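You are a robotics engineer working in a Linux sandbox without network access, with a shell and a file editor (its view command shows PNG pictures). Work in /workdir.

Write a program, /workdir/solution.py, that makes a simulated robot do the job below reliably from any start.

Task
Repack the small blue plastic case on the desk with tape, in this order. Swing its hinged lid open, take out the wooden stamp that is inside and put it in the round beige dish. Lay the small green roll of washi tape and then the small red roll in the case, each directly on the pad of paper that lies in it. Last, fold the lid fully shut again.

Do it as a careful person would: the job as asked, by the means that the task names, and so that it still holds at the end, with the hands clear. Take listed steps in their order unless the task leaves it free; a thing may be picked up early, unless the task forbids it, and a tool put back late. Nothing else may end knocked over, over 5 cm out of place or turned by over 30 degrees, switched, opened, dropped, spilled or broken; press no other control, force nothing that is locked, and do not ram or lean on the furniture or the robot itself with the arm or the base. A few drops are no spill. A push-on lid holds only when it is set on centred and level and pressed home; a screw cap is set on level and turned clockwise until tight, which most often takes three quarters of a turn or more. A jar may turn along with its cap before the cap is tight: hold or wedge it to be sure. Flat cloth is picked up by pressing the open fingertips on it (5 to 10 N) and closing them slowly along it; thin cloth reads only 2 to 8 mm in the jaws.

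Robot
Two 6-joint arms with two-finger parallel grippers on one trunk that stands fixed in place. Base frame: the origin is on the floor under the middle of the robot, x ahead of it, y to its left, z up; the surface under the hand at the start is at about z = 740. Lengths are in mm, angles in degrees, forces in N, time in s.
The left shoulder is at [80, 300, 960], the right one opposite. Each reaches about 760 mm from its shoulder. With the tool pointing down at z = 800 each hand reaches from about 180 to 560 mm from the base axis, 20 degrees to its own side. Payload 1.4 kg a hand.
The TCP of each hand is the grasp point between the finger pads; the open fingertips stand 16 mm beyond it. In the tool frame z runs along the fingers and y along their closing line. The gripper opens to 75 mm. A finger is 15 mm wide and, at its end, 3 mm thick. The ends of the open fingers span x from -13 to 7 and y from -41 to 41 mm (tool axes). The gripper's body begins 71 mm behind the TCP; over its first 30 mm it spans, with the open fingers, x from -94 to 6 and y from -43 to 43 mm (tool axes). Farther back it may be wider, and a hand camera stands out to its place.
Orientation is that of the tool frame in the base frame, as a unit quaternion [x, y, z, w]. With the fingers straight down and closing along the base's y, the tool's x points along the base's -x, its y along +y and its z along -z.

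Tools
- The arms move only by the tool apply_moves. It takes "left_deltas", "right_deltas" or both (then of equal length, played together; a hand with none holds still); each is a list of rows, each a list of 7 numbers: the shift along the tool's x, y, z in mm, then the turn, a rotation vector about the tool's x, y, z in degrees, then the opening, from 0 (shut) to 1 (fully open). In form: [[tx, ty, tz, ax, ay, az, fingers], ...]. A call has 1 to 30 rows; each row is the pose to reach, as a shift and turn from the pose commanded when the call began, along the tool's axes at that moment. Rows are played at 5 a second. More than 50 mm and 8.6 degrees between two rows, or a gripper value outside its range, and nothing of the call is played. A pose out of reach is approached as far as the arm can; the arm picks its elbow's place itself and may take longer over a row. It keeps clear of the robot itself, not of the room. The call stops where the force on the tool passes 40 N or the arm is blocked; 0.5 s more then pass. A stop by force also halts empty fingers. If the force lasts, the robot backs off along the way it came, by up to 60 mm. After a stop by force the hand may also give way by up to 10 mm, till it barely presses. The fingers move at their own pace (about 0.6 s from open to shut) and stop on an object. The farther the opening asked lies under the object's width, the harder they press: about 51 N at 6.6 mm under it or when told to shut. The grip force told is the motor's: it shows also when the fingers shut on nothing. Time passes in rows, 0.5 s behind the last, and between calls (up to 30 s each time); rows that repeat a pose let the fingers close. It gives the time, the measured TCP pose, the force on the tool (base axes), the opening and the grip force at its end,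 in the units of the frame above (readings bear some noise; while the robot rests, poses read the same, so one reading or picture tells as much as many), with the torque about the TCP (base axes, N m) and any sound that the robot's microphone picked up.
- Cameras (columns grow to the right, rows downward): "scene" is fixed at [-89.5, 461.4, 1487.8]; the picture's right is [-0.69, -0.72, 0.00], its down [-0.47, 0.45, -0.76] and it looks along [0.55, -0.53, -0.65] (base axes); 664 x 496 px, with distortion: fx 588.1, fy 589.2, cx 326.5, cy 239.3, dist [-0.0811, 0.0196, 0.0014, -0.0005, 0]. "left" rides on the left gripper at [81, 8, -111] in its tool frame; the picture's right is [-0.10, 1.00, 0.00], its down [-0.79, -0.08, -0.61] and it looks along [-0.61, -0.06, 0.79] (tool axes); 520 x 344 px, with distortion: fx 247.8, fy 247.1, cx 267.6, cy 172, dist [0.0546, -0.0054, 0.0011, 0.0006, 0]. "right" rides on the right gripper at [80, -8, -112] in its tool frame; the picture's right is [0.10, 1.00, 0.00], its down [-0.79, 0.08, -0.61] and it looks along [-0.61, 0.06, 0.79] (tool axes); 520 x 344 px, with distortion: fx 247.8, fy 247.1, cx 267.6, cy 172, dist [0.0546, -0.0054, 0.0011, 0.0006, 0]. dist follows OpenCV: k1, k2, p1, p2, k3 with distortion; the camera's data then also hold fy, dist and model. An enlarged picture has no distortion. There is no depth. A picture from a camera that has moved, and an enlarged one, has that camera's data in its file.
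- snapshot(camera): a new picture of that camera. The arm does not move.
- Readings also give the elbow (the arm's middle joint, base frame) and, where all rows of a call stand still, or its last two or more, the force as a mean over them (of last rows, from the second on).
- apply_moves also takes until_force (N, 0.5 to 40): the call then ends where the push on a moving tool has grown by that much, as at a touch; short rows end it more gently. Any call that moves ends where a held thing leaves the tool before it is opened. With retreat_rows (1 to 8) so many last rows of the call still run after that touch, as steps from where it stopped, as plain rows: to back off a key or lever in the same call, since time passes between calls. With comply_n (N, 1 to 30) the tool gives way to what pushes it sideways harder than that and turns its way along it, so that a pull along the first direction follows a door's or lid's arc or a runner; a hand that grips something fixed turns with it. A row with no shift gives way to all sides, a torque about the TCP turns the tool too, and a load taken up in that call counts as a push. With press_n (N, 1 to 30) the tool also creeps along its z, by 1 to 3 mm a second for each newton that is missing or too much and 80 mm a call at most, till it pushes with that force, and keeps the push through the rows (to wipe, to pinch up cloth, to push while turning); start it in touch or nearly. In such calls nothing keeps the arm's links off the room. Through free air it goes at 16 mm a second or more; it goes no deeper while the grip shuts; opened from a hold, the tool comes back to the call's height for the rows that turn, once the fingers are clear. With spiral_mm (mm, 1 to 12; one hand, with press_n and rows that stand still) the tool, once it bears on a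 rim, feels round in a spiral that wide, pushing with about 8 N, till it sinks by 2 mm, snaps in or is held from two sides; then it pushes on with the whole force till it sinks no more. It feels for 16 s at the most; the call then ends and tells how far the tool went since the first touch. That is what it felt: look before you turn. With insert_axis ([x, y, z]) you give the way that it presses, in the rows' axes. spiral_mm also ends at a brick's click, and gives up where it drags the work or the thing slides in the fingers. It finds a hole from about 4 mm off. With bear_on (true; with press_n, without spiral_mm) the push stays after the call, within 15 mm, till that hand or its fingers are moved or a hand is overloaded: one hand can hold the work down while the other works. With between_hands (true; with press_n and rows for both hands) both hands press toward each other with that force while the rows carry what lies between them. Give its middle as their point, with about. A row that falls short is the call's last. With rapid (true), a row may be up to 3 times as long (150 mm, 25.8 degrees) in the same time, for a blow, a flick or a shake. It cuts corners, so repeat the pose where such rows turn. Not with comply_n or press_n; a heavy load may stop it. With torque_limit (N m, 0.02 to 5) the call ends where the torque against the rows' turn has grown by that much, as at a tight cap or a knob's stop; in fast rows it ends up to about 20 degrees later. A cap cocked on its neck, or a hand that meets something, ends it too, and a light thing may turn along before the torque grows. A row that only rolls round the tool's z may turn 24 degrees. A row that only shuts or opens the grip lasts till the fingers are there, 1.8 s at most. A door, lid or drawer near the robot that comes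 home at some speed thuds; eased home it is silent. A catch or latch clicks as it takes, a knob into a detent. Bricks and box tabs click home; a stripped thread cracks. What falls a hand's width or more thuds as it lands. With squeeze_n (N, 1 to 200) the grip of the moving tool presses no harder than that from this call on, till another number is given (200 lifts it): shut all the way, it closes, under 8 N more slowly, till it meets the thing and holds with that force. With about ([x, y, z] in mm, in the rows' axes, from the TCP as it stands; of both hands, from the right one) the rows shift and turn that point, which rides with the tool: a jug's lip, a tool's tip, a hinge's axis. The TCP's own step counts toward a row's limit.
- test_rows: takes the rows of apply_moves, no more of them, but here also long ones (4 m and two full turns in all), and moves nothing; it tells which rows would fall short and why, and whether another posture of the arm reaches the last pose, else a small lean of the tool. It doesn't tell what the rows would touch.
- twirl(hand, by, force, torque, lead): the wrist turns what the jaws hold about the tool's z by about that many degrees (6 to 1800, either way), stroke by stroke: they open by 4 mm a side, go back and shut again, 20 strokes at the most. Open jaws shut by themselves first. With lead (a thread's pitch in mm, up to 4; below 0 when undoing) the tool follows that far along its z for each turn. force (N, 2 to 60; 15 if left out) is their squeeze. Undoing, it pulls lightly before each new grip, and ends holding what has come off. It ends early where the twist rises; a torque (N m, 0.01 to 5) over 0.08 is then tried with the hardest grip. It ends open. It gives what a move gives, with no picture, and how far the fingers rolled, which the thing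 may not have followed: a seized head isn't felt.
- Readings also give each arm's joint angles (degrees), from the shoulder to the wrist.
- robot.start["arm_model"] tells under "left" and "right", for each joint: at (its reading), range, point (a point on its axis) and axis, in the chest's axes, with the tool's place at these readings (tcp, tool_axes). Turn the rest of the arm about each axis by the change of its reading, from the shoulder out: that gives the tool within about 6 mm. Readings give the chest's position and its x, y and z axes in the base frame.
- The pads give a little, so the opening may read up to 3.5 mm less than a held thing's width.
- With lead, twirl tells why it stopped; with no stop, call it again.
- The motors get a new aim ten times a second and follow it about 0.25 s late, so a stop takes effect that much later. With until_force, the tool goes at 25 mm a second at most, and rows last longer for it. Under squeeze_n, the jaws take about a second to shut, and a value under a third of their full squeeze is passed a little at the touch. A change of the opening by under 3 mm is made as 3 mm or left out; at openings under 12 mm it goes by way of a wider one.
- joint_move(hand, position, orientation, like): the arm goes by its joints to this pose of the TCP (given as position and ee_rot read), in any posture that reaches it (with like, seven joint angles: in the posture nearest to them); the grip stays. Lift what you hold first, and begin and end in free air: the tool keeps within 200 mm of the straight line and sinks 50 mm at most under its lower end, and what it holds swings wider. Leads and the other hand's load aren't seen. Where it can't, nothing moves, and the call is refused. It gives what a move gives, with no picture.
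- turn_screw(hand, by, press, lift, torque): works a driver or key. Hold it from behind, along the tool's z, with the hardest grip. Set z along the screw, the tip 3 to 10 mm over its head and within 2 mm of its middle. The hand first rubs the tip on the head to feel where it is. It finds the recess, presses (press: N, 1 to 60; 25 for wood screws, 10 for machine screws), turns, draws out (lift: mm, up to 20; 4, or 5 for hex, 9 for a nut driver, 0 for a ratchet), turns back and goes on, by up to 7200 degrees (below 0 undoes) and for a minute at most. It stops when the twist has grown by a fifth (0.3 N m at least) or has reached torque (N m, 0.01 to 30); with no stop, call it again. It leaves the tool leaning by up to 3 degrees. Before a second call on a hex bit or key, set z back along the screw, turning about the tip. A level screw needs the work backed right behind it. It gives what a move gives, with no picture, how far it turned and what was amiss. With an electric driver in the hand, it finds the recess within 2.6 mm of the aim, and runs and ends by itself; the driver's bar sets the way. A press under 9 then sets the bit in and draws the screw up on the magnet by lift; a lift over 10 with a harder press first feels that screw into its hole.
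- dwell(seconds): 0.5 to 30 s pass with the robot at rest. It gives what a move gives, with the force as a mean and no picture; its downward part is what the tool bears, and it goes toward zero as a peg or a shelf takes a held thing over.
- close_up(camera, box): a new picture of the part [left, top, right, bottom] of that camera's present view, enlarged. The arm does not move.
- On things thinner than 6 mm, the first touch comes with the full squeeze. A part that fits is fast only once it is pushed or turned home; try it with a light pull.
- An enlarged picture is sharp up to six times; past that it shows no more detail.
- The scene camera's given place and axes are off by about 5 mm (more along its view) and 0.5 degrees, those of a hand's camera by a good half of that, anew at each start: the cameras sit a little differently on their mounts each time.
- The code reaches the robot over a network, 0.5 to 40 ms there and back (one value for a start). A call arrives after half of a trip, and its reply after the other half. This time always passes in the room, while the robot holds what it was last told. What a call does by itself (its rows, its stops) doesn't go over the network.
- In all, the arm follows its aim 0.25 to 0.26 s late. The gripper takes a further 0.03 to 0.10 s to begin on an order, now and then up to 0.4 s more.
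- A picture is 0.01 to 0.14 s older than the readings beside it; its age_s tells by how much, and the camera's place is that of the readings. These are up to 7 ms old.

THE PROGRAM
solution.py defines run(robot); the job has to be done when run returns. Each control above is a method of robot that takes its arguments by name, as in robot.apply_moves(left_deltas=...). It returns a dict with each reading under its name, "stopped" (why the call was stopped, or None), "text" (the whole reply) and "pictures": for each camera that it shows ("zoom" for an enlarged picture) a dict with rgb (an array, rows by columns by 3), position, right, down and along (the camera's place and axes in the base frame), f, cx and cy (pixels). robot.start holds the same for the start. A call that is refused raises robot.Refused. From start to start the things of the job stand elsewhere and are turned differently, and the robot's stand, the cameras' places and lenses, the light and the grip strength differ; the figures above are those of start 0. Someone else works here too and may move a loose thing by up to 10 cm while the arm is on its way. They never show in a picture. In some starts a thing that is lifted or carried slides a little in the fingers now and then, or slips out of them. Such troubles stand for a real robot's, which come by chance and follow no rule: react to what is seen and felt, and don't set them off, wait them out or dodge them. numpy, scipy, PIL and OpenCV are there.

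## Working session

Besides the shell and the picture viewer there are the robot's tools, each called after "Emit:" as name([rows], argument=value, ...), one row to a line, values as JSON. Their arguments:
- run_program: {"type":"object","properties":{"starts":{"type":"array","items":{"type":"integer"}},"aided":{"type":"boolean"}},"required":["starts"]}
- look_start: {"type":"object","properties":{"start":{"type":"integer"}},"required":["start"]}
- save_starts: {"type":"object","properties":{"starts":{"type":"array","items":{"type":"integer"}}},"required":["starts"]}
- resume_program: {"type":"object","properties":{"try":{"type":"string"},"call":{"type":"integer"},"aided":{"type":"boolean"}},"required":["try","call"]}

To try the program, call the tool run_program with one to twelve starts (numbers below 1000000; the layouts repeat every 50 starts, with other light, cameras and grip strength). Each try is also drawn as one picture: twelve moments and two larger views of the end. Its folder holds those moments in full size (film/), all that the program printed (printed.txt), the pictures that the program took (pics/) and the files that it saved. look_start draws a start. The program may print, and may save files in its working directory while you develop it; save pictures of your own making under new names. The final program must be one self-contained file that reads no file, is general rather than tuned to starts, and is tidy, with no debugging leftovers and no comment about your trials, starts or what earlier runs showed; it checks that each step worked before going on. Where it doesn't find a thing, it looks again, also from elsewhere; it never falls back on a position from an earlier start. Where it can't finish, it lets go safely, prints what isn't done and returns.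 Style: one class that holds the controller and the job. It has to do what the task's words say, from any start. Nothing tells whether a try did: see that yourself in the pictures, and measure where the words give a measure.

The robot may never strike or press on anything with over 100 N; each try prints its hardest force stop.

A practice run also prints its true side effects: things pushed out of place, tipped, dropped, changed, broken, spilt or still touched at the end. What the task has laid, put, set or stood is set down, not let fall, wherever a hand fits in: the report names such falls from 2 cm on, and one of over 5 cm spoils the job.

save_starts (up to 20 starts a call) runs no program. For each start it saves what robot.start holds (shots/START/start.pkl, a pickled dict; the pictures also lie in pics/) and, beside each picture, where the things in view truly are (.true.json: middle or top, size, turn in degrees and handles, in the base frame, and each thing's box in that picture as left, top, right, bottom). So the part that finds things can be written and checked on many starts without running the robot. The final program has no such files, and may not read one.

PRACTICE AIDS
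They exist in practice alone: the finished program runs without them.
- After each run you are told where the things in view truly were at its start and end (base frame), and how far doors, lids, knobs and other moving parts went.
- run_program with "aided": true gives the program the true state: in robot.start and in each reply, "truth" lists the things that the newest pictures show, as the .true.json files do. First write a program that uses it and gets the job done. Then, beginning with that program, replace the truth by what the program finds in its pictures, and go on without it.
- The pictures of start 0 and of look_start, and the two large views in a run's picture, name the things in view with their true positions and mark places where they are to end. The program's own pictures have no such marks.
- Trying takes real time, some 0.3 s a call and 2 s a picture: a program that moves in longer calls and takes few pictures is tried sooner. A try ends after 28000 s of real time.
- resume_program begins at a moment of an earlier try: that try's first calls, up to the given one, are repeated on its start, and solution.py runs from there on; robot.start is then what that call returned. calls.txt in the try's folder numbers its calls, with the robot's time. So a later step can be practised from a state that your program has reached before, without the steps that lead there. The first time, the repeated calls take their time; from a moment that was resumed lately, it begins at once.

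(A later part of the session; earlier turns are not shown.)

```bash
cd /workdir; cat src/job.py
```

```text
    # --------------------------------------------------------------------------------------------------- getting around

    @staticmethod
    def hand_outline(width, roll):
        """Points in the tool frame: over the jaws with the space between them, and over the rest of hand and wrist."""
        def filled(*parts):
            return np.vstack([(part + (part[:, None] - part) * share).reshape(-1, 3)
                              for part in parts for share in (0.125, 0.25, 0.375, 0.5)])

        finger = np.array([[-5, 3, 16], [6, 3, 16], [0, 32, -58], [-86, 32, -58]]) + [0, width / 2, 0]
        body = block((-94, 6), (-43, 43), (-71, -101))
        wrist = block((-97, 35), (-32, 32), (-134, -200)) @ turn(z=-roll).T + [-43.5, 0, 0]
        camera = np.array([[x, y, z] for x, z in ((98, -98), (64, -124), (114, -119), (80, -145)) for y in (-30, 30)])
        return filled(np.vstack([finger, finger * [1, -1, 1]])), filled(body, wrist, camera)

    def room(self, aim, roll):
        """How far a hand at this aim and roll keeps from the case, the dish, the robot's stand and the clutter."""
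        def distance(beyond):
            return np.linalg.norm(np.maximum(beyond, 0), axis=1) + np.minimum(beyond.max(1), 0)

        def gap(spots, low, high):
            return distance(np.maximum(np.subtract(low, spots), spots - high)).min()

        jaws, others = self.hand_outline(aim.width, roll)
        points = (np.vstack([TCP, jaws, others]) - aim.point) @ aim.axes.T + aim.at
        case = self.belief("case")
        body = (points - case[:3]) @ turn(z=case[3])
        lid = (body - HINGE) @ turn(y=case[5]) + HINGE

        # Below the case's rim, all of the jaws have to keep to the TCP's side of its wall.
        outside = distance(np.abs(body[:, :2]) - [69, 79])
        across = np.where(np.arange(len(points)) <= len(jaws), outside * np.sign(outside[0]), np.abs(outside))
        gaps = [distance(np.c_[across - 1, body[:, 2] - 56]).min(), points[:, 0].min() - STAND]

        # The thin lid is taken for a thick one, on whichever of its sides that leaves more room.
        gaps.append(max(gap(lid, (-78, -80, low), (70, 80, low + 28)) for low in (32, 56)))
        if "dish" in self.known and apart(points[0], self.belief("dish")) > 45:
            dish = points - self.belief("dish")[:3]
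            gaps.append(distance(np.c_[np.hypot(*dish.T[:2]) - 48, dish[:, 2] - 36]).min())
        return min(gaps + [gap(points - self.anchor[:3], low, high) for low, high in CLUTTER.values()])

    def approach(self, hand, spot, pitches, width, headings, shorts, like=None):
        """The aim in easy reach that leaves most room, on one of these headings and so far short of a spot.

        The later pitches count only while the earlier ones leave little room. It keeps near an aim that it is like.
        """
        shoulder = self.chest[0] + self.chest[1] @ self.robot.start["arm_model"][hand]["point"][0]
        bearing = np.degrees(np.arctan2(spot[1] - shoulder[1], spot[0] - shoulder[0]))
        options = []
        for pitch in pitches:
            for heading, short in product(headings, shorts):
                aim = Aim(spot - turn(z=heading) @ [short, 0, 0], facing(heading, pitch), width, TCP)
                if like and np.linalg.norm(turn_between(like.axes, aim.axes)) > 25:
                    continue
                angles, leeway = self.posture(hand, aim)
                room = self.room(aim, angles[5])
                if room > -3 and leeway > 1:
                    detour = 0.03 * abs(heading - bearing) + 0.05 * short
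                    options.append((min(room, 22) + 2 * min(leeway, 8) - detour, room, aim))
            if any(room > 9 for _, room, _ in options):
                break
        if not options:
            raise RuntimeError("there is no room to reach in")
        return max(options, key=lambda option: option[0])[2]

    @staticmethod
    def above(aim, back, up):
        """An aim drawn back along the fingers and raised."""
        return aim._replace(at=aim.at - back * aim.axes[:, 2] + [0, 0, up])

    def holds(self, hand):
        return self.held is not None and self.held.hand == hand and abs(self.now[hand + "_width"] - self.held.girth) < 5

    def travel(self, hand, aim):
        """Go to an aim at a safe height and by a lane in front of the lid, with open jaws unless they hold a thing."""
        at, axes = self.where(hand, TCP)
        end, width = aim.at - aim.axes @ aim.point, 0 if self.holds(hand) else OPEN
        clear = CLEAR + (max(np.linalg.norm(self.held.foot) - 24, 0) if self.holds(hand) else 0)
        level, lane = max(clear, end[2]), max(self.belief("case")[0] - 40, NEAR)
        path = [Aim([*at[:2], max(at[2], clear)], axes, None, TCP)]
        if abs(at[1] - end[1]) > 60 or np.linalg.norm(turn_between(axes, aim.axes)) > 30:
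            path += [Aim([np.clip(at[0], NEAR, lane), at[1], max(at[2], level)], axes, width, TCP),
                     Aim([np.clip(end[0], NEAR, lane), end[1], level], aim.axes, width, TCP)]
        path += [Aim([*end[:2], level], aim.axes, width, TCP), Aim(end, aim.axes, width, TCP)]
        self.go(**{hand: path}, step=25, rest=2)

    def park(self, hand):
        """Take a hand out of the way, to its own side of the case."""
        x, y, z = self.anchor[:3] + [-70, 265 * SIDE[hand], 170]
        self.travel(hand, Aim(np.array([max(x, NEAR), y, z]), facing(0, 12)))

    # ------------------------------------------------------------------------------------------- the case and its catch

    @staticmethod
    def clamp(*stages):
        """Paths on which the inner pads of both hands' lower fingers act as one wide gripper.

        A stage: the middle between the pads, heading, pitch, gap to the case, squeeze and lift (N a hand).
        """
        paths = {hand: [] for hand in HANDS}
        for middle, yaw, pitch, gap, squeeze, lift in stages:
            for hand, side in SIDE.items():
                spin = turn(z=yaw)
                axes = spin @ turn(y=-pitch) @ turn(x=-45 * side) @ facing(0, 5)
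                paths[hand].append(Aim(middle + spin @ [0, side * (80 + gap), 0], axes, OPEN,
                                       TIP + [0, side * OPEN / 2, 0], spin @ [0, -side * squeeze, lift]))
        return paths

    def measure_case(self):
        """Look at the case with both hands from where they are, or with every camera. Whether both hands saw it."""
        for _ in range(2):
            places = [self.belief("case") for hand in HANDS if self.see(hand, "case")]
            if len(places) < 2 or apart(*places) < 12:
                break
            for hand in HANDS:
                self.doubt(hand, [1.5] * 6)
        if not places and not self.spy("case"):
            raise RuntimeError("the case is not to be seen")
        return len(places) == 2

    def take_case(self, grip, pitch):
        """Bring both hands beside the case, measure it and clamp it at this point of its own frame."""
        for _ in range(4):
            middle, yaw = self.on_case(grip), self.belief("case")[3]
            aloof = turn(z=yaw) @ ([0, 0, 20] if self.case_stands() else [-30, 0, 55])
            self.go(**self.clamp((middle + aloof, yaw, 0, 45, 0, 0)), rest=2)
            if self.measure_case() and np.linalg.norm(self.on_case(grip) - middle) < 20:
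                break
        middle, yaw = self.on_case(grip), self.belief("case")[3]
        self.go(**self.clamp((middle + [0, 0, 15], yaw, pitch, 14, 0, 0), (middle, yaw, pitch, 9, 0, 0)), step=15)
        self.settle(*HANDS)
        self.go(**self.clamp((middle, yaw, pitch, 0, 0, 0)), step=4, rest=0)
        self.go(**self.clamp((middle, yaw, pitch, 0, SQUEEZE, 0)), step=10)
        return middle, yaw

    def carry_case(self, stages):
        """Move the clamped case through stages of middle, heading, pitch and lift; it swivels between the pads."""
        self.move(**self.clamp(*[(at, yaw, pitch, 0, SQUEEZE, lift) for at, yaw, pitch, lift in stages]), step=7)

    def leave_case(self, middle, yaw, pitch, away):
        stages = [(middle + [0, 0, 3], yaw, pitch, 0, 0, 0), (middle + [0, 0, 12], yaw, pitch, 15, 0, 0),
                  (middle + away, yaw, 0, 45, 0, 0)]
        for _ in range(3):
            if self.move(**self.clamp(*stages), step=12, rest=2):
                break

    def stand_case(self):
        """Lift the case by its front end, so that it swivels about its rear edge, and stand it on its back."""
        middle, yaw = self.take_case([-44, 0, 24], 8)
        if self.home is None:
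            self.home = self.belief("case")
        spot, spin = np.array([max(self.anchor[0] - 70, NEAR - 10), middle[1], DESK + 115]), turn(z=yaw)
        self.carry_case([(middle + spin @ [-6, 0, 46], yaw, 5, 0.7), (middle + spin @ [-16, 0, 81], yaw, 0, 0.7),
                         (spot + [-15, 0, 20], 0, -8, 1.3), (spot + [-15, 0, 3], 0, -10, 0), (spot, 0, -10, -1)])
        self.leave_case(spot, 0, -10, [0, 0, 20])
        self.adopt("case", [spot[0] - 94, spot[1], DESK, 0, 90, 0])
        self.measure_case()

    def pry(self, foot, push):
        """Press one fingertip on the standing case's top and spread the other against the lid's tab."""
        hand = self.choose_hand()
        side, width = SIDE[hand], 47 - foot

        def aim(height, spread=0, force=(0, 0, 0), place=foot):
            spin = turn(z=self.belief("case")[3])
            axes = spin @ turn(y=-np.degrees(3.6 / (width + 3))) @ facing(-90 * side, 0)
            return Aim(self.on_case([-70 - height, 0, place]), axes, width + spread,
                       TIP - [0, side * ((width + spread) / 2 + 3), 0], spin @ force)

        beside = Aim(self.on_case([-125, 110 * side, 30]), facing(-90 * side, 30))
        self.go(**{hand: [beside, aim(45, 40, place=5)]}, rest=2)
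        self.see(hand, "case")
        self.go(**{hand: aim(16)}, step=15, rest=2)
        self.see(hand, "case")
        self.go(**{hand: aim(11)}, step=15)
        self.settle(hand, within=1.3)
        self.go(**{hand: aim(0)}, step=4, rest=0)

        jacobian = self.chain(hand, self.joints[hand])[2][:3]
        give = 1000 * jacobian @ (jacobian / STIFFNESS).T
        hardest = min(PRESS + 3, PRESS_REACH / np.linalg.norm(give @ [push / 25, 0, -1]))
        if self.move(**{hand: [aim(0, 0, [0, 0, -12]), aim(0, 0, [push / 2, 0, -20])]}, step=12, rest=2):
            force = [push, 0, -min(hardest, 20 * PRESS / max(self.now[hand + "_force"][2], 10))]
            for spread in (0, 3, 6, 9, 12):
                if not self.move(**{hand: aim(0, spread, force)}):
                    break

        spread = self.width[hand] - width
        self.move(**{hand: [aim(0, spread), aim(15, spread), aim(45, 40, place=5)]}, step=15, rest=2)
        self.doubt("case", [3, 3, 0, 2])
        self.see(hand, "case")
        self.go(**{hand: beside._replace(at=self.on_case([-125, 140 * side, 30]))})

    def lay_case(self):
        """Carry the standing case back to its place, land its rear edge and lower it about that edge."""
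        middle, yaw = self.take_case([-44, 0, 36], -10)
        place = self.home.copy()
        place[0] = np.clip(FAR, place[0] - 30, place[0] - 5)
        stages = [(middle + [0, 0, 18], yaw, -10, 1.3)]
        for x, z, pitch, lift in ((28, 130, 25, 1.3), (12, 120, 25, 0.5), (-12, 116, 22, 0), (-38, 108, 16, 0),
                                  (-60, 95, 8, 0), (-72, 78, 0, 0.3), (-64, 55, 0, 0.6), (-41, 38, 0, 0)):
            stages.append((self.on_case([x, 0, z], place), place[3], pitch, lift))
        self.carry_case(stages)
        self.leave_case(stages[-1][0], place[3], 0, turn(z=place[3]) @ [-30, 0, 45])
        self.adopt("case", [*place[:4], 0, self.belief("case")[5]])
        self.measure_case()

    def release_catch(self):
        """Go on from how the case is seen to lie, till it is flat on the desk with its lid off the catch."""
        self.tilts = (0, 90)
        for _ in range(12):
            to_pry = self.lid_is_caught() and self.pries
            if self.case_stands() and to_pry:
                self.pry(*self.pries.pop(0))
            elif self.case_stands():
                self.lay_case()
            elif to_pry:
                self.stand_case()
            else:
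                break
        if self.case_stands() or self.lid_is_caught():
            raise RuntimeError("the lid's catch does not let go")
        self.tilts = (0,)

    # ---------------------------------------------------------------------------------------------------------- the lid

    def choose_hand(self):
        """Give the hand on whose side the case lies, and take the other one out of its way."""
        hand, other = HANDS if self.belief("case")[1] >= 0 else HANDS[::-1]
        self.park(other)
        return hand

    def cage(self, hand, angle, width=30):
        """The aim with the lid's tab loosely between the open jaws, at this angle of the lid."""
        pose = np.r_[self.belief("case")[:5], angle]
        slope, lean, depth = (np.interp(angle, (20, 75, WIDE), values)
                              for values in ((48, 55, 66), (5, 35, 40), (-76, -72, -69)))
        axes = turn(z=pose[3]) @ turn(y=slope - 90) @ facing(-90 * SIDE[hand], lean)
        return Aim(self.on_case([depth, 0, 57.5], pose, True), axes, width, TCP)

    def swing(self, hand, start, end):
        angles = np.linspace(start, end, int(abs(end - start) / 8) + 2)[1:]
        self.go(**{hand: [self.cage(hand, angle) for angle in angles]}, step=11)

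    def over_lid(self, hand, width):
        """The aim from which a hand comes to the upright lid's edge."""
        return Aim(self.on_case([-30, 15 * SIDE[hand], 225]), facing(-40 * SIDE[hand], 20), width)

    def look_in(self, hand):
        """Look down on the case from in front of where its lid rises. Whether the lid is off the case's mouth."""
        side = SIDE[hand]
        for _ in range(3):
            case = self.belief("case")
            self.travel(hand, Aim(self.on_case([-55, 25 * side, 135]), facing(case[3] - 25 * side, 14)))
            if self.see(hand, "case") and apart(self.belief("case"), case) < 25:
                return self.colours(self.picture)[1]["case"][self.patch(hand, self.on_case(MOUTH))].mean() < 0.8
            self.spy("case")
        raise RuntimeError("the case is not to be seen")

    def raise_lid(self, hand):
        """Lift the tab on one finger, swing the lid wide and leave it upright, where it stays."""
        axes, finger = self.cage(hand, 0).axes, TIP - [0, 25 * SIDE[hand], 0]
        self.go(**{hand: [Aim(self.on_case([-100, 40 * SIDE[hand], 115]), axes, 60),
                          Aim(self.on_case([-84, 0, 68]), axes, 60)]}, rest=2)
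        self.see(hand, "case")
        if self.lid_is_caught():
            raise RuntimeError("the lid's catch has taken again")
        axes = self.cage(hand, 0).axes
        self.go(**{hand: Aim(self.on_case([-83, 0, 43]), axes, 50, finger)}, step=15)
        self.settle(hand)
        self.go(**{hand: [Aim(self.on_case([-70, 0, z]), axes, 50, finger) for z in (43, 70)]}, step=4, rest=0)
        self.go(**{hand: self.cage(hand, 22)}, step=8, rest=0)
        self.swing(hand, 22, WIDE)
        self.swing(hand, WIDE, UPRIGHT - 1)
        loose = self.cage(hand, UPRIGHT + 1, 56)
        self.go(**{hand: [loose, self.above(loose, 45, 0)]}, step=8)
        self.go(**{hand: self.over_lid(hand, OPEN)})
        self.adopt_lid(UPRIGHT)

    def open_lid(self):
        self.release_catch()
        hand = self.choose_hand()
        if not self.lid_is_up():
            self.raise_lid(hand)
        if not self.look_in(hand):
            self.adopt_lid(AJAR)
            raise RuntimeError("the lid did not stay up")
        self.park(hand)

    def lower_lid(self, hand):
        """Lead the lid down by its tab till it rests on the catch."""
        angle = self.belief("case")[5]
        loose = self.cage(hand, angle, 56)
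        self.go(**{hand: [self.over_lid(hand, 56), self.above(loose, 45, 0)]})
        self.go(**{hand: loose}, step=8)
        self.go(**{hand: self.cage(hand, angle)})
        self.swing(hand, angle, 14)
        low = self.cage(hand, 6, 38)
        self.go(**{hand: [low, self.above(low, 35, 0)]}, step=6)
        self.adopt_lid(AJAR)

    def press_lid(self, hand):
        """Press on the lid's front, harder by steps, till the catch clicks."""
        def aim(height, force=0.0):
            return Aim(self.on_case([-56, 0, height]), facing(self.belief("case")[3] - 25 * SIDE[hand], 10), 20,
                       force=np.array([0, 0, -force]))

        self.go(**{hand: aim(95)}, rest=2)
        self.see(hand, "case")
        self.go(**{hand: aim(62)}, step=6, rest=0)
        for force in (6, 11, 16, 21, 25):
            if not self.move(**{hand: aim(60, force)}, step=12, rest=2) or "click" in self.now["text"]:
                break
        self.move(**{hand: [aim(62), aim(90)]}, step=15)

    def shut_lid(self):
        hand = self.choose_hand()
        self.doubt("case", [2, 2, 0, 1, 0, 3 * self.lid_is_up()])
        if self.look_in(hand):
            self.lower_lid(hand)
            if self.look_in(hand):
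                self.adopt_lid(UPRIGHT)
                raise RuntimeError("the lid did not come down")
        elif self.lid_is_up():
            self.adopt_lid(AJAR)
        self.press_lid(hand)
        self.go(**self.clamp((self.on_case([-74, 0, 85]), self.belief("case")[3], 0, 45, 0, 0)), rest=2)
        if not self.measure_case() or not self.lid_is_caught():
            raise RuntimeError("the lid's catch has not taken")

    # ---------------------------------------------------------------------------------------------- the stamp and rolls

    def watch(self, hand, spot, height=95, pitch=20):
        """Turn a hand's camera on a spot of the desk."""
        headings, shorts = np.arange(-60, 61, 15), (15, 40, 80, 130, 200, 280)
        self.travel(hand, self.approach(hand, np.r_[spot[:2], DESK + height], [pitch], OPEN, headings, shorts))

    def sight(self, hand, name):
        """Measure a thing from close by; where it isn't as believed, search the desk for it from several places."""
        vantages = list(VANTAGES)
        if name == "stamp" and name not in self.known | self.handled:
            self.adopt(name, [*self.on_case([30, 0, PAD]), 0, 0])
        elif name not in self.known:
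            self.spy(name)
        for _ in range(2 * len(VANTAGES) + 3):
            if name in self.known:
                believed = self.belief(name)
                if self.in_case(name):
                    self.look_in(hand)
                else:
                    self.watch(hand, believed)
                if not self.see(hand, name):
                    self.known.discard(name)
                elif apart(self.belief(name), believed) < 40:
                    return
            elif vantages:
                x, y, pitch = vantages.pop(0)
                self.watch(hand, self.anchor[:2] + [x, y * SIDE[hand]], 170, pitch)
                if not self.see(hand, name) and not self.spy(name) and name == "stamp":
                    self.look_in(hand)
                    self.see(hand, name)
        raise RuntimeError(f"the {NAMES[name]} is not to be seen")

    def is_still_there(self, hand, name):
        """Whether a new picture shows a thing where it was believed to be."""
        believed = self.belief(name)
        return self.see(hand, name) and apart(self.belief(name), believed) <= 15

    def grasp(self, hand, name, like=None):
        """The aim at which the open jaws stand round a thing; the stamp is best taken along its yaw."""
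        pose, corners = self.belief(name), np.vstack(self.solids(name, self.state))
        if name in ROLLS:
            width, headings = (60, np.arange(-30, 51, 10)) if self.in_case(name) else (70, np.arange(-90, 101, 10))
            return self.approach(hand, pose[:3] + [0, 0, 18], PITCHES, width, headings, [5], like)
        spot = pose[:3] + [0, 0, 0.8 * np.ptp(corners[:, 2])]
        headings = (pose[3] + [0, 180, -90, 90] + 180) % 360 - 180
        for pitches, heading in product((PITCHES[::-1] if self.is_tipped(name) else PITCHES, STEEP),
                                        headings[np.abs(headings) < 120]):
            width = min(np.ptp(corners @ turn(z=heading)[:, 1]) + 20, 66)
            with suppress(RuntimeError):
                return self.approach(hand, spot, pitches, width, [heading], [4], like)
        raise RuntimeError("there is no room to take the stamp")

    def pick(self, hand, name):
        """Grip a thing, looking at it again on the way down, and note how it lies in the hand."""
        has_outline = name == "stamp" or not self.in_case(name)
        if has_outline:
            self.sight(hand, name)
        aim = self.grasp(hand, name)
        self.travel(hand, self.above(aim, 25, 45 if self.in_case(name) else 15))
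        for back, up in ((12, 18), (0, 12)):
            if has_outline and not self.is_still_there(hand, name):
                raise RuntimeError(f"the {NAMES[name]} is no longer where it was")
            aim = self.grasp(hand, name, aim)
            self.go(**{hand: self.above(aim, back, up)}, step=12, rest=2)
        self.settle(hand)
        self.go(**{hand: aim}, step=5)
        self.grip(hand, 0, squeeze_n=GRIP)
        self.handled.add(name)
        (at, axes), girth = self.where(hand, TCP), self.now[hand + "_width"]
        corners = np.vstack(self.solids(name, self.state))
        if not -6 < girth - np.ptp(corners @ aim.axes[:, 1]) < 3:
            self.grip(hand, aim.width)
            raise RuntimeError(f"the jaws missed the {NAMES[name]}")
        self.held = Held(hand, girth, (self.belief(name)[:3] - at) @ axes * [1, 0, 1], (corners - at) @ axes, aim,
                         round(np.degrees(np.arccos(-aim.axes[2, 2]))), 0.55 * np.ptp(corners[:, 2]))

    def place_on_pad(self, name):
        """Where a roll is to lie: in its own berth, or farther from the other roll if that lies too near."""
        spot, other = self.on_case(BERTHS[name]), ROLLS[1 - ROLLS.index(name)]
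        if self.in_case(other):
            away = (spot - self.belief(other)[:3]) * [1, 1, 0]
            spot += away * max(0.0, 57 / np.linalg.norm(away) - 1)
        return spot

    def berth(self, hand, name):
        """The aim at which the held thing rests in its place."""
        if name == "stamp":
            spot, width, headings = self.belief("dish")[:3] + [0, 0, 5], 48, np.arange(-60, 61, 10)
        else:
            spot, width, headings = self.place_on_pad(name), 56, self.belief("case")[3] + np.arange(-10, 31, 10)
        aim = self.approach(hand, spot + [0, 0, 19], [self.held.pitch], width, headings, [5])
        return aim._replace(at=spot - aim.axes @ self.held.foot)

    def put(self, hand, aim, rolling=()):
        """Set the held thing down at an aim, lead it through any aims that roll it on, and draw the hand away.

        A touch too high up calls for a new look. If it recurs, the thing has slid in the jaws and is resting.
        """
        if not self.holds(hand):
            raise RuntimeError("the jaws have lost what they held")
        self.go(**{hand: self.above(aim, 0, 20)._replace(width=None)}, step=12)
        self.settle(hand, tries=2)
        for height, push in ((12, 0), (6, 0), (0, 1.0)):
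            lower = self.above(aim, 0, height)._replace(width=None, force=np.array([0, 0, -push]))
            self.go(**{hand: lower}, step=4, rest=2)
            if self.where(hand, aim.point)[0][2] - lower.at[2] > 6:
                break
        if self.where(hand, aim.point)[0][2] - aim.at[2] > self.held.slack:
            self.held = self.held._replace(slack=self.held.slack + 5)
            raise RuntimeError("something is in the way of setting down")
        if rolling:
            self.go(**{hand: [onward._replace(width=None) for onward in rolling]}, step=3)
        self.held = None
        self.grip(hand, aim.width)
        self.go(**{hand: self.above(aim, 5, 25)}, step=8, rest=0)
        self.go(**{hand: self.above(aim, 20, 65)}, step=20)

    def shift_stamp(self, hand):
        """Set the held stamp on the pad, to take it anew.

        If it is tipped and the grip allows, it lands nose down and is rolled over its far edge onto its next face.
        """
        yaw, pitch = self.belief("case")[3] - 90, self.held.pitch
        angles = np.linspace(pitch - 8, 90, 4) if self.is_tipped("stamp") and pitch in PITCHES else [0]
        level = (self.held.corners - PIVOT) @ facing(0, pitch).T
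        arc = [turn(z=yaw) @ turn(y=angle) @ [-level[:, 0].max(), 0, -level[:, 2].min()] for angle in angles]
        edge = self.on_case([-8, 38, PAD]) - arc[0] * [1, 1, 0]
        aim, *rolling = (Aim(edge + point, facing(yaw, pitch - angles[0]), 66, PIVOT) for point in arc)
        self.travel(hand, self.above(aim, 15, 50))
        self.put(hand, aim, rolling)
        self.known.discard("stamp")

    def is_stowed(self, hand, name):
        """Look whether the stamp's wood or sole shows in the dish, or a roll lies in its place on the pad."""
        if name == "stamp":
            self.sight(hand, "dish")
            hue, dish = self.colours(self.picture)[0]["hue"], self.belief("dish")[:3]
            inner, whole = (self.patch(hand, dish + corners) for corners in (prism(36, 36, 36, (35,)), SHAPES["dish"]))
            tint = hue[inner] - np.median(hue[whole & ~inner])
            return (np.abs(tint - 17) < 9).mean() > 0.12 or (np.abs(tint + 17) < 7).mean() > 0.2
        self.look_in(hand)
        return self.see_in_case(hand, name) and apart(self.belief(name), self.place_on_pad(name)) < 12

    def stow(self, hand, name):
        """Take the stamp to the dish or a roll to the pad."""
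        if not self.holds(hand):
            self.held = None
            if name in self.handled and self.is_stowed(hand, name):
                self.park(hand)
                return
            if name == "stamp" and name not in self.handled:
                self.sight(hand, "dish")
            self.pick(hand, name)
        for _ in range(5):
            if name == "stamp" and (self.is_tipped(name) or self.held.girth > 42 or self.held.pitch in STEEP):
                self.shift_stamp(hand)
                self.pick(hand, name)
        self.travel(hand, self.above(self.berth(hand, name), 15, 55))
        if not self.is_still_there(hand, "dish" if name == "stamp" else "case"):
            if name == "stamp":
                self.sight(hand, "dish")
            else:
                self.look_in(hand)
            self.travel(hand, self.above(self.berth(hand, name), 15, 55))
        self.put(hand, self.berth(hand, name))
        if not self.is_stowed(hand, name):
            raise RuntimeError(f"the {NAMES[name]} does not lie in its place")
        self.park(hand)

    # ---------------------------------------------------------------------------------------------------------- the job

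    def survey(self):
        """Find the case; each hand's looks at it from two sides also tell how far that arm is off its readings."""
        headings = [25, 50]
        while not self.spy("case"):
            if not headings:
                raise RuntimeError("the case is not to be seen")
            heading = headings.pop(0)
            self.go(**{hand: Aim(self.where(hand, TCP)[0], facing(-heading * side, 15), OPEN, TCP)
                       for hand, side in SIDE.items()}, rest=2)
        self.anchor = self.belief("case")
        for name in ("dish", *ROLLS):
            self.spy(name)
        for hand, side in SIDE.items():
            yaw = self.belief("case")[3]
            for at, axes in (([-105, 55 * side, 120], facing(yaw - 15 * side, 25)),
                             ([-70, 125 * side, 110], turn(z=yaw) @ turn(x=-45 * side) @ facing(0, 5))):
                self.go(**{hand: Aim(self.on_case(at), axes, OPEN)}, rest=2)
                self.see(hand, "case")
        self.anchor = self.belief("case")

    def back_off(self):
        """Raise the hands that are low, with their jaws as they are."""
        for hand in HANDS:
            at, axes = self.where(hand, TCP)
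            self.move(**{hand: Aim([*at[:2], max(at[2], CLEAR)], axes, None, TCP)}, step=12, rest=2)

    def withdraw(self):
        """Put what is still in a hand back where it was taken, and take the hands out of the way."""
        for hand in HANDS:
            if self.holds(hand):
                self.travel(hand, self.above(self.held.source, 15, 55))
                self.put(hand, self.held.source)
            if self.anchor is not None:
                self.park(hand)

    def attempt(self, words, step):
        """Try a step again after each setback, going on from what is then seen and felt."""
        for _ in range(TRIES):
            try:
                step()
                return True
            except (RuntimeError, ValueError, cv2.error) as setback:
                print(f"Trying to {words}: {setback}")
                with suppress(RuntimeError):
                    self.back_off()
        return False

    def run(self):
        steps = [("find the case", self.survey),
                 ("open the lid", self.open_lid),
                 ("put the stamp in the dish", lambda: self.stow("left", "stamp")),
                 ("lay the green roll in the case", lambda: self.stow("right", "green")),
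                 ("lay the red roll in the case", lambda: self.stow("right", "red")),
                 ("shut the lid", self.shut_lid)]
        while steps and self.attempt(*steps[0]):
            del steps[0]
        undone = [words for words, _ in steps]
        if not self.attempt("clear the hands", self.withdraw):
            undone.append("clear the hands")
        print("Not done: " + "; ".join(undone) if undone else "The case is repacked and shut.")
```

```bash
cd /workdir; sed -n 285,590p src/core.py
```

```text
                    spin = turn(*twist * part) @ axes
                    reached = self.solve(hand, begin + (aim.at - begin) * part - spin @ aim.point, spin, angles[hand])
                    self.way[hand] = np.clip(self.way[hand] + (reached - angles[hand]) / 0.3, -1, 1)
                    self.trim[hand] *= np.exp(-np.abs(reached - angles[hand]) / 3)
                    angles[hand], self.load[hand] = reached, old + (new - old) * part
                    if aim.width is not None:
                        self.width[hand] = aim.width
                    row[hand] = self.command(hand, reached), self.width[hand]
                rows.append(row)
        self.goal.update(angles)
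        arrived = self.play(rows + rows[-1:] * rest)
        if arrived and rest > 1:
            self.catch_up(*paths)
        return arrived

    def go(self, **how):
        """A move that has to arrive."""
        if not self.move(**how):
            raise RuntimeError(self.now["stopped"] or "a pose was out of reach")

    def settle(self, *hands, within=2.5, tries=3):
        """In free air, work off what joint friction and sag leave of the way to the last aim."""
        for _ in range(tries):
            row = {}
            for hand in hands:
                if self.goal[hand] is None:
                    continue
                tcp, axes, _ = self.chain(hand, self.goal[hand])
                short = np.linalg.norm(tcp + axes @ TIP - self.where(hand)[0])
                if short > 14:
                    raise RuntimeError("something holds the arm back")
                if short < within:
                    continue
                miss = self.goal[hand] - self.true_joints(hand, self.state)
                way = np.where(np.abs(miss) > 0.08, np.sign(miss), self.way[hand])
                self.trim[hand] += np.where(way * self.way[hand] > 0.5, 0.7, 0.1) * miss
                self.way[hand] = way
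                row[hand] = self.command(hand, self.goal[hand]), self.width[hand]
            if not row:
                break
            self.play([row, row])

    def grip(self, hand, width, **options):
        """Open or shut the jaws where they stand."""
        self.width[hand] = width
        self.play([{hand: (self.sent[hand], width)}] * 3, **options)

    # ----------------------------------------------------------------------------------------------------- the estimate

    def belief(self, name):
        return self.state[self.slots[name]].copy()

    def assume(self, name, pose, spread):
        """Set what is believed of a thing, unrelated to all that was seen before."""
        slot = self.slots[name]
        self.state[slot] = pose
        self.cover[slot, :] = self.cover[:, slot] = 0
        self.cover[slot, slot] = np.square(spread) + 1e-4
        self.known.add(name)

    def adopt(self, name, pose):
        """Believe a thing to be at about this pose."""
        if name == "case":
            self.assume(name, pose, [25, 25, 0.3, 10, 1.5 if pose[4] > 45 else 0, 4 if pose[5] > 45 else 0])
        else:
            self.assume(name, pose, [25, 25, 1, 20, 0] if name == "stamp" else [25, 25, 0.3, 0])

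    def adopt_lid(self, angle):
        self.adopt("case", [*self.belief("case")[:5], angle])

    def doubt(self, name, spread):
        """Make the first values of a part of the estimate less certain."""
        slot = self.slots[name][:len(spread)]
        self.cover[slot, slot] += np.square(spread)

    def case_stands(self):
        return self.belief("case")[4] > 45

    def lid_is_up(self):
        return self.belief("case")[5] > 45

    def lid_is_caught(self):
        return self.belief("case")[5] < AJAR / 2

    def is_tipped(self, name):
        return name == "stamp" and self.belief(name)[4] > 0.5

    def on_case(self, points, pose=None, lid=False):
        """Base coordinates of points of the case's body or lid."""
        pose = self.belief("case") if pose is None else pose
        points = np.array(points, float)
        if lid:
            points = (points - HINGE) @ turn(y=pose[5]).T + HINGE
        return ((points - HEEL) @ turn(y=pose[4]).T + HEEL) @ turn(z=pose[3]).T + pose[:3]

    def solids(self, name, state):
        """The convex parts of a thing, in base coordinates."""
        pose = state[self.slots[name]]
        if name == "case":
            return [self.on_case(LID, pose, True), self.on_case(BODY, pose), self.on_case(TAB, pose, True),
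                    self.on_case(LABEL, pose)]
        if name == "stamp":
            corners = np.vstack([WOOD, SOLE]) @ (turn(z=pose[3]) @ LIES[round(pose[4])]).T
            return np.split(corners + pose[:3] - [*corners.mean(0)[:2], corners[:, 2].min()], [len(WOOD)])
        return [SHAPES[name] + pose[:3]]

    def ground(self, name, spot):
        """Height of what a thing rests on at this place."""
        if "case" in self.known and name != "dish":
            case = self.belief("case")
            if (np.abs((spot[:2] - case[:2]) @ turn(z=case[3])[:2, :2]) < [70, 80]).all():
                return DESK + PAD
        return DESK

    def in_case(self, name):
        return name in self.known and self.ground(name, self.belief(name)) > DESK

    def rests(self, name):
        """The ways in which a thing may rest, as poses at the base's origin."""
        if name == "stamp":
            ways = [(0, 0)]
            if name in self.handled:
                ways = [*product((0, 90), (0, 3)), *product((0, 90, 180, -90), (1, 2))]
            return [np.array([0, 0, level, *way]) for level in (DESK, DESK + PAD) for way in ways]
        if name != "case":
            return [np.array([0, 0, DESK, 0])]
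        yaw, _, lid = self.belief("case")[3:]
        return [np.array([0, 0, DESK, yaw, tilt, lid]) for tilt in self.tilts]

    @staticmethod
    def regress(residual, value, prior, information, scale, sigma, rounds):
        """Robust Gauss-Newton fit against a Gaussian prior; also gives the information gained."""
        miss = residual(value)
        slopes = np.array([(residual(value + 0.01 * unit) - miss) / 0.01 for unit in np.eye(len(value))]).T
        begin = value
        for _ in range(rounds):
            weights = 1 / (1 + ((miss + slopes @ (value - begin)) / scale) ** 2) / sigma ** 2
            gained = slopes.T @ (slopes * weights[:, None])
            pull = information @ (prior - begin) - slopes.T @ (weights * miss)
            value = begin + np.linalg.solve(information + gained, pull)
        return value, gained

    # ------------------------------------------------------------------------------------------------------ the cameras

    @staticmethod
    def told_place(picture):
        """A camera's position and axes as the robot tells them."""
        axes = Rotation.from_matrix(np.array([picture["right"], picture["down"], picture["along"]]).T).as_matrix()
        return np.array(picture["position"], float), axes

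    def camera(self, name, picture, state):
        """Lens, position and axes of a camera, with the errors that the state holds."""
        errors = state[self.slots[name]]
        if name == "scene":
            origin, axes = self.told_place(picture)
            return picture, origin + errors[:3], turn(*errors[3:]) @ axes
        tcp, spin, _ = self.chain(name, self.true_joints(name, state))
        origin, axes = self.mount[name]
        return picture, tcp + spin @ (origin + errors[6:9]), spin @ turn(*errors[9:]) @ axes

    @staticmethod
    def project(camera, points):
        lens, origin, axes = camera
        local = (points - origin) @ axes
        x, y = local[:, :2].T / np.maximum(local[:, 2], 5)
        k1, k2, p1, p2 = lens.get("dist", np.zeros(5))[:4]
        r = np.minimum(x * x + y * y, 3)
        gain = 1 + k1 * r + k2 * r * r
        return np.c_[lens["f"] * (x * gain + 2 * p1 * x * y + p2 * (r + 2 * x * x)) + lens["cx"],
                     lens.get("fy", lens["f"]) * (y * gain + p1 * (r + 2 * y * y) + 2 * p2 * x * y) + lens["cy"]]

    def region(self, camera, corners):
        """The pixels that a convex solid covers."""
        inside = np.zeros(camera[0]["rgb"].shape[:2], np.uint8)
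        if (corners.mean(0) - camera[1]) @ camera[2][:, 2] > 10:
            outline = self.project(camera, corners).clip(-2000, 2000).astype(np.int32)
            cv2.fillConvexPoly(inside, cv2.convexHull(outline), 1)
        return inside > 0

    def find_mount(self, hand):
        """Place the hand's camera in the tool frame by the outline of the open fingertips."""
        picture = self.robot.start["pictures"][hand]
        tcp, spin, _ = self.chain(hand, self.joints[hand])
        origin, axes = self.told_place(picture)
        origin, axes = spin.T @ (origin - tcp), spin.T @ axes
        dark = -gaussian_filter(picture["rgb"].max(2) / 255, 0.7)
        points, along, sense = [], [], []
        for side in (1, -1):
            rim = np.array([[6.3, 5.2, 0], [5.9, 2.7, 16], [5.9, 0, 16], [-5.3, 0, 16], [-22.3, 0, -4]])
            rim[:, 1] = side * (rim[:, 1] + self.now[hand + "_width"] / 2)
            for i, count in enumerate((8, 2, 5, 10)):
                for part in np.linspace(0.15, 0.85, count) if count > 2 else (0.35, 0.65):
                    points.append(rim[i] + (rim[i + 1] - rim[i]) * part)
                    along.append(rim[i + 1] - rim[i])
                    sense.append(-side)
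        points, along, shift = np.array(points), np.array(along), np.zeros(3)

        def shown(offset, spots=points):
            return self.project((picture, origin + offset, axes), spots)

        def residual(offset):
            return ((shown(offset) - found) * normals).sum(1)[good]

        for reach in (16, 12, 8, 4, 2):
            tangent = shown(shift, points + 0.01 * along) - shown(shift)
            normals = tangent[:, ::-1] * [1, -1] * (np.array(sense) / np.linalg.norm(tangent, axis=1))[:, None]
            found, good = self.find_edges(dark, shown(shift), normals, reach, 0.08)
            shift, _ = self.regress(residual, shift, np.zeros(3), np.eye(3) * (reach / 16) ** 2, reach / 4, 1.0, 6)
        self.mount[hand], self.told_mount[hand] = (origin + shift, axes), origin

    def snap(self, name):
        """A new picture. An arm's errors are the less certain the farther it has moved since its last one."""
        picture = self.robot.snapshot(camera=name)["pictures"][name]
        if name != "scene":
            origin, axes = self.told_place(picture)
            spin = axes @ self.mount[name][1].T
            self.joints[name] = self.solve(name, origin - spin @ self.told_mount[name], spin, self.joints[name])
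            travel = np.abs(self.joints[name] - self.seen_at.get(name, self.joints[name]))
            self.doubt(name, 0.08 + 0.008 * travel + 0.002 * travel.max())
            self.seen_at[name] = self.joints[name].copy()
        return picture

    @staticmethod
    def colours(picture):
        """Maps in which each thing's edges stand out and masks of its colour, taking the desk for white."""
        image = gaussian_filter(picture["rgb"].astype(np.float32), (0.7, 0.7, 0))
        top, low = image.max(2), image.min(2)
        pale = (top > 0.7 * np.percentile(top, 90)) & (top - low < 0.25 * top) & (top < 252)
        image /= np.median(image[pale] if pale.sum() > 200 else image.reshape(-1, 3), 0) + 1e-3
        r, g, b = np.moveaxis(image, 2, 0)
        hue, rich, value = np.moveaxis(cv2.cvtColor(image, cv2.COLOR_RGB2HSV), 2, 0)
        masks = {name: (np.abs((hue - middle + 180) % 360 - 180) < span) & (rich > least) & (rich <= most)
                 & (value > 0.22) for name, (middle, span, least, most) in HUES.items()}
        masks["bare"] = (rich < 0.14) & (value > 0.62)
        maps = {"case": b - r, "red": r - g, "green": g - (r + b) / 2, "dish": r - b, "stamp": r - b,
                "light": (r + g + b) / 3, "hue": hue, "hand": ((rich < 0.3) & (value < 0.52)).astype(np.float32),
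                "bulk": gaussian_filter(binary_fill_holes(masks["case"]).astype(np.float32), 1)}
        return maps, masks

    def view(self, name, picture):
        """A camera and the colour masks of its picture, less what only looks alike and what is in the jaws."""
        camera, masks = self.camera(name, picture, self.state), self.colours(picture)[1]
        if "case" in self.known:
            masks["green"] &= ~self.region(camera, self.on_case(BODY))
        if "dish" in self.known and "stamp" in self.handled:
            masks["stamp"] &= ~self.region(camera, self.belief("dish")[:3] + 1.1 * SHAPES["dish"])
        if self.held and self.holds(self.held.hand):
            at, axes = self.where(self.held.hand, TCP)
            free = ~self.region(camera, at + 1.3 * self.held.corners @ axes.T)
            masks = {key: mask & free for key, mask in masks.items()}
        return camera, masks

    def patch(self, camera, corners):
        """The pixels of the last picture that show a convex patch and aren't hidden by the hand."""
        inside = self.region(self.camera(camera, self.picture, self.state), corners)
        return inside & (self.colours(self.picture)[0]["hand"] == 0)

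    # -------------------------------------------------------------------------------------------- finding by the colour

    @staticmethod
    def glare(camera, body):
        """The faces of the case's body that are seen at so flat an angle that they may mirror the desk."""
        for face in FACES:
            normal, ray = body[face].mean(0) - body.mean(0), camera[1] - body[face].mean(0)
            if 0 < normal @ ray < 0.36 * np.linalg.norm(normal) * np.linalg.norm(ray):
                yield face

    def agreement(self, name, view, state):
        """How well a thing's outline at this state covers its colour in a view: about 1 at best."""
        rim, solid, hollow, glossy, rubber = range(1, 6)
        camera, masks = view
        parts, pose = self.solids(name, state)[:2], state[self.slots[name]]
        if (np.vstack(parts).mean(0) - camera[1]) @ camera[2][:, 2] < 30:
            return 0.0
        hulls = [cv2.convexHull(self.project(camera, part).clip(-2000, 2000).astype(np.float32))[:, 0]
                 for part in parts]
        corners = np.vstack(hulls)
        area = max(map(cv2.contourArea, hulls if name == "case" else [cv2.convexHull(corners)])) + 1
        band = int(2 + 0.12 * np.sqrt(area))
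        low = np.maximum(corners.min(0) - band, 0).astype(int)
        high = np.minimum(corners.max(0) + band + 1, masks[name].shape[::-1]).astype(int)
        if (high <= low).any():
            return 0.0

        zones, window = np.zeros((high - low)[::-1], np.uint8), np.s_[low[1]:high[1], low[0]:high[0]]
        hulls = [np.round((hull - low) * 8).astype(np.int32) for hull in hulls]
        cv2.polylines(zones, hulls, True, rim, 2 * band, shift=3)
        for hull in hulls:
            cv2.fillConvexPoly(zones, hull, solid, shift=3)
        patches = [(CORE + pose[:3], hollow)] if name in ROLLS else []
        if name == "stamp":
            wood, sole = (part.mean(0) for part in parts)
            patches = [(parts[0], solid), (parts[1], rubber)][::1 if (sole - wood) @ (camera[1] - sole) > 0 else -1]
        elif name == "case":
            patches = [(parts[1][face], glossy) for face in self.glare(camera, parts[1])]
            patches += [(self.on_case(MOUTH, pose), hollow)] if pose[5] > 45 else []
        for patch, zone in patches:
            patch = np.round((self.project(camera, patch).clip(-2000, 2000) - low) * 8).astype(np.int32)
            cv2.fillConvexPoly(zones, cv2.convexHull(patch), zone, shift=3)

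        own, bare, blue, red = (np.bincount(zones[masks[key][window]], minlength=6)
                                for key in (name, "bare", "case", "sole"))
        every = np.bincount(zones.ravel(), minlength=6)
        right, wrong = own[solid] + own[glossy] + red[rubber], bare[solid] + own[rubber]
        hidden = max(area - right - wrong - every[hollow], 0)
        cover = (right - own[rim] - 0.5 * wrong) / (right + wrong + 0.5 * hidden + 1)
```

```bash
cd /workdir; cat src/dev.py src/faults2.py src/faults.py src/tail.py; cat tools/drop.sh tools/mk.sh tools/mkfinal.sh; ls runs | tail -20
```

```text
import copy as _cp, pickle as _pk, os as _os, traceback as _tb
np.set_printoptions(precision=1, suppress=True, linewidth=220)
class Spy:
    def __init__(s, robot): s.r = robot; s.start = robot.start; s.Refused = getattr(robot, 'Refused', Exception); s.log = [('start', {}, robot.start)]; s.n = 0; s.truth = robot.start.get('truth', [])
    def __getattr__(s, name):
        f = getattr(s.r, name)
        def g(**kw):
            s.n += 1; rep = f(**kw); s.log.append((name, kw, rep))
            return rep
        return g
PEEK = False
def FITS(s): return ' '.join(s.merits)
def say(*a): print(*a, file=open('out.txt', 'a'))
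TRUE = dict(case='project case', dish='sorting dish', green='washi tape', red='washi tape', stamp='rubber stamp')
class Dev(Repacker):
    def __init__(s, robot): s.pairs = []; s.events = []; s.depth = 0; super().__init__(Spy(robot))
    def true(s, name):
        for _, _, rep in s.robot.log[::-1]:
            L = [t for t in rep.get('truth', []) if t['name'].endswith(name)]
            if L: return L
        return []
    def truth(s, name):
        b = s.belief(name)
        if name == 'case':
            t = s.true('case lid')
            if not t: return ''
            t = t[0]; return f"dpiv {s.on_case(HINGE) - t['pivot']} dtab {s.on_case([-76, 0, 58], lid=True) - t['handles'][0]} lid {t['now']}"
        T = sorted(s.true(TRUE[name]), key=lambda t: np.linalg.norm(b[:2] - t['centre'][:2]))
        return f"d {b[:3] - [*T[0]['centre'][:2], T[0]['foot_top_z'][0]]} yaw {T[0]['yaw']} tilt {T[0]['tilt']}" if T else ''
    def play(s, rows, **o):
        ok = super().play(rows, **o); r = s.now
        extra = [l for l in r['text'].split('\n') if not l.split(':')[0].startswith(('left', 'right', 'chest', 't', 'stops so')) or l.startswith('the ')]
        for h in rows[0]:
            g = '' if s.goal[h] is None else s.where(h, np.zeros(3))[0] - s.chain(h, s.goal[h])[0]
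            defl = np.linalg.norm(s.chain(h, s.sent[h])[0] - s.chain(h, s.joints[h])[0])
            say(f"  #{s.robot.n} {r['t']} {h[0]} tcp", s.where(h, TCP)[0], 'err', g, f'defl {defl:.0f} F', r[h + '_force'], 'w', r[h + '_width'], r[h + '_grip_force'], *([] if ok else ['STOP']), *['!!' + e for e in extra])
        return ok
    def snap(s, name): s.picture = super().snap(name); return s.picture
    def track(s, *a): r = super().track(*a); s.merits.append(f'{r[0]:.0f}/{r[1]:.0f}'); return r
    def search(s, *a): s.found = super().search(*a); return s.found
    def see(s, cam, name):
        s.merits = []; ok = super().see(cam, name); p = s.picture; sc = 1.5
        im = cv2.resize(p['rgb'][:, :, ::-1], None, fx=sc, fy=sc, interpolation=cv2.INTER_CUBIC); c = s.camera(cam, p, s.state)
        for so in s.solids(name, s.state):
            for a in s.silhouette(c, so, [])[1]: cv2.circle(im, tuple(((a + .5) * sc).astype(int)), 1, (255, 0, 255), -1)
        for q in s.match(cam, p, s.colours(p)[0], name, s.state, 2):
            for a in q[2]: cv2.circle(im, tuple(((a + .5) * sc).astype(int)), 1, (0, 255, 255), -1)
        cv2.imwrite(f'v{s.robot.n:03d}_{cam}_{name}.jpg', im)
        say(f'#{s.robot.n} see {cam[0]} {name}', 'ok' if ok else 'FAIL', f'{s.found[1]:.2f}>{s.agreement(name, s.view(cam, p), s.state):.2f} [{FITS(s)}]', s.belief(name), s.truth(name))
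        return ok
    def spy(s, name):
        ok = super().spy(name); say(f'#{s.robot.n} spy {name}', 'ok' if ok else 'FAIL', f'{s.found[1]:.2f}', s.belief(name), s.truth(name)); return ok
    def see_in_case(s, cam, name):
        ok = super().see_in_case(cam, name); say(f'#{s.robot.n} in_case {name}', 'ok' if ok else 'FAIL', s.belief(name), 'off berth', s.belief(name)[:2] - s.place_on_pad(name)[:2], s.truth(name)); return ok
    def peek(s, tag):
        s.robot.snapshot(camera='scene'); s.robot.snapshot(camera='left') if not s.true_now('case lid') else None
        t = s.true('case lid')[0]; p = np.array(t['pivot']); v = np.array(t['handles'][0]) - p
        say(f"  PEEK {tag} piv {p} tilt+lid {np.degrees(np.arctan2(v[2], -v[0])):.0f} lid {t['now']}")
    def true_now(s, name): return [t for t in s.robot.log[-1][2].get('truth', []) if t['name'].endswith(name)]
    def carry_case(s, stages):
        if not PEEK: return super().carry_case(stages)
        for st in stages: super().carry_case([st]); s.peek(np.array(st[0]))
    def save(s): _pk.dump(s.robot.log, open('log.pkl', 'wb')); _pk.dump(s.events, open('events.pkl', 'wb'))
def print(*a, _p=print, **k): _p(*a, **k) if k else (_p(*a), say('>>>', *a))
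def _traced(name):
    def f(s, *a, **k):
        say('==', name, *[x for x in a if isinstance(x, (str, int, float))]); return getattr(Repacker, name)(s, *a, **k)
    return f
for _n in 'stand_case pry lay_case raise_lid lower_lid press_lid pick put shift_stamp stow withdraw sight shut_lid back_off'.split():
    if hasattr(Repacker, _n): setattr(Dev, _n, _traced(_n))
def _logged(name):
    inner = getattr(Dev, name)
    def f(s, *a, **k):
        if not s.depth: s.events.append((name, a, k, s.robot.n, _cp.deepcopy((s.joints, s.sent, s.width))))
        s.depth += 1
        try: return inner(s, *a, **k)
        finally: s.depth -= 1
    return f
for _n in 'see spy adopt doubt see_in_case'.split(): setattr(Dev, _n, _logged(_n))
def run(robot):
    d = Dev(robot)
    try: d.run()
    except Exception: say(_tb.format_exc()[-700:])
    finally: d.save()

class Stop(BaseException): pass
class Faulty(Dev):
    used = False
    def pick(s, hand, name):
        super().pick(hand, name)
        if name == 'stamp' and not s.used:
            s.used = True
            rng = np.random.default_rng(int(abs(s.robot.start['left_position'][1] * 10 + s.robot.start['right_position'][0] * 1000)))
            off = [rng.uniform(-40, 10), 80 + rng.choice([-1, 1, 1]) * rng.uniform(3, 14), 100]
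            say('INJECT', np.array(off))
            s.travel(hand, Aim(s.on_case(off), s.held.source.axes, None, TCP)); s.grip(hand, 60); s.grip(hand, 0)
    def stow(s, hand, name):
        if name != 'stamp': raise Stop()
        super().stow(hand, name)
def run(robot):
    d = Faulty(robot)
    try: d.run()
    except Stop: pass
    except Exception: say(_tb.format_exc()[-700:])
    finally: d.save()

KEYS = {72: ((397.3, 297.6, 885.2), (397.1, -303.0, 884.7)), 73: ((400.9, 303.1, 887.4), (396.6, -300.6, 884.2)), 74: ((398.4, 302.6, 886.2), (398.7, -299.5, 884.8)), 75: ((397.4, 299.2, 885.0), (398.0, -299.4, 884.7)), 76: ((397.3, 302.9, 885.4), (399.0, -299.4, 884.8)), 79: ((397.1, 301.7, 884.9), (396.9, -302.6, 884.7))}
FAULT = {72: 'raise', 73: 'lower', 74: 'stamp', 75: 'roll', 76: 'nodish', 79: 'slide'}
class Faulty(Dev):
    def __init__(s, robot):
        k = min(KEYS, key=lambda k: np.abs(np.array(KEYS[k]) - [robot.start['left_position'], robot.start['right_position']]).sum())
        s.fault = FAULT[k]; s.used = set(); say('FAULT', s.fault); super().__init__(robot)
    def once(s, f, tag=''):
        if s.fault == f and f + tag not in s.used: s.used.add(f + tag); say('INJECT', f, tag); return True
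    def raise_lid(s, hand):
        if s.once('raise'):
            go = s.go
            def off(**k):
                k[hand] = [a._replace(at=a.at + ([-25, 0, 0] if a.at[2] < 900 else 0) + ([0, 0, 12] if a.at[2] > 800 else np.zeros(3))) for a in (k[hand] if isinstance(k[hand], list) else [k[hand]])]; go(**k)
            see = s.see; s.go = off
            try: super().raise_lid(hand)
            finally: del s.go
        else: super().raise_lid(hand)
    def lower_lid(s, hand):
        if s.once('lower'): s.adopt_lid(AJAR)
        else: super().lower_lid(hand)
    def press_lid(s, hand):
        if not s.once('lower', 'press'): super().press_lid(hand)
    def drop(s, hand, at):
        s.travel(hand, Aim(np.array(at, float), s.held.source.axes, None, TCP)); s.grip(hand, 60); s.grip(hand, 0)
    def pick(s, hand, name):
        super().pick(hand, name)
        if name == 'stamp' and s.once('stamp'): s.drop(hand, [*(s.belief('case')[:2] + [-20, 165]), 800])
        if name == 'green' and s.once('roll'): s.drop(hand, s.on_case([10, -25, 62]))
        if name == 'red' and s.once('roll', 'red'): s.drop(hand, [*(s.belief('case')[:2] + [-30, -150]), 815])
        if s.once('slide', name): s.held = s.held._replace(foot=s.held.foot + s.held.source.axes.T @ [0, 0, 11 if name != 'stamp' else 20])
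    def see(s, cam, name): return False if s.fault == 'nodish' and name == 'dish' else super().see(cam, name)
Dev_ = Faulty
def run(robot):
    d = Faulty(robot)
    try: d.run()
    except Exception: say(_tb.format_exc()[-700:])
    finally: d.save()


def run(robot):
    Repacker(robot).run()
#!/bin/bash
# drop.sh RUN N : stamp events after the fall
for d in /workdir/runs/$1*; do echo "## $(basename $d)"; sed -n '/INJECT\|held thing/,$p' $d/out.txt | grep -E "INJECT|see l stamp|spy stamp|>>>|shift_st|Error" | sed -E 's/ \[[-0-9inf\/ ]*\/[-0-9inf\/ ]*\]//; s/ +/ /g; s/\[ /[/g; s/\. / /g; s/\.\]/]/g; s/ \]/]/g; s/Trying to put the stamp in the dish//; s/see l stamp //; s/([0-9])\.[0-9]( |\])/\1\2/g' | cut -c1-110 | head -${2:-14}; done
#!/bin/bash
cd /workdir; cat src/core.py src/job.py src/dev.py > solution.py; python -c "import solution"
#!/bin/bash
cd /workdir; cat src/core.py src/job.py src/tail.py > solution.py; python -c "import solution"
052_start33
052_start34
052_start35
052_start36
052_start37
052_start38
052_start39
053_start38
054_start38
055_start38
056_start80
056_start81
056_start82
056_start83
056_start84
056_start88
057_start80
057_start81
057_start84
057_start88
```

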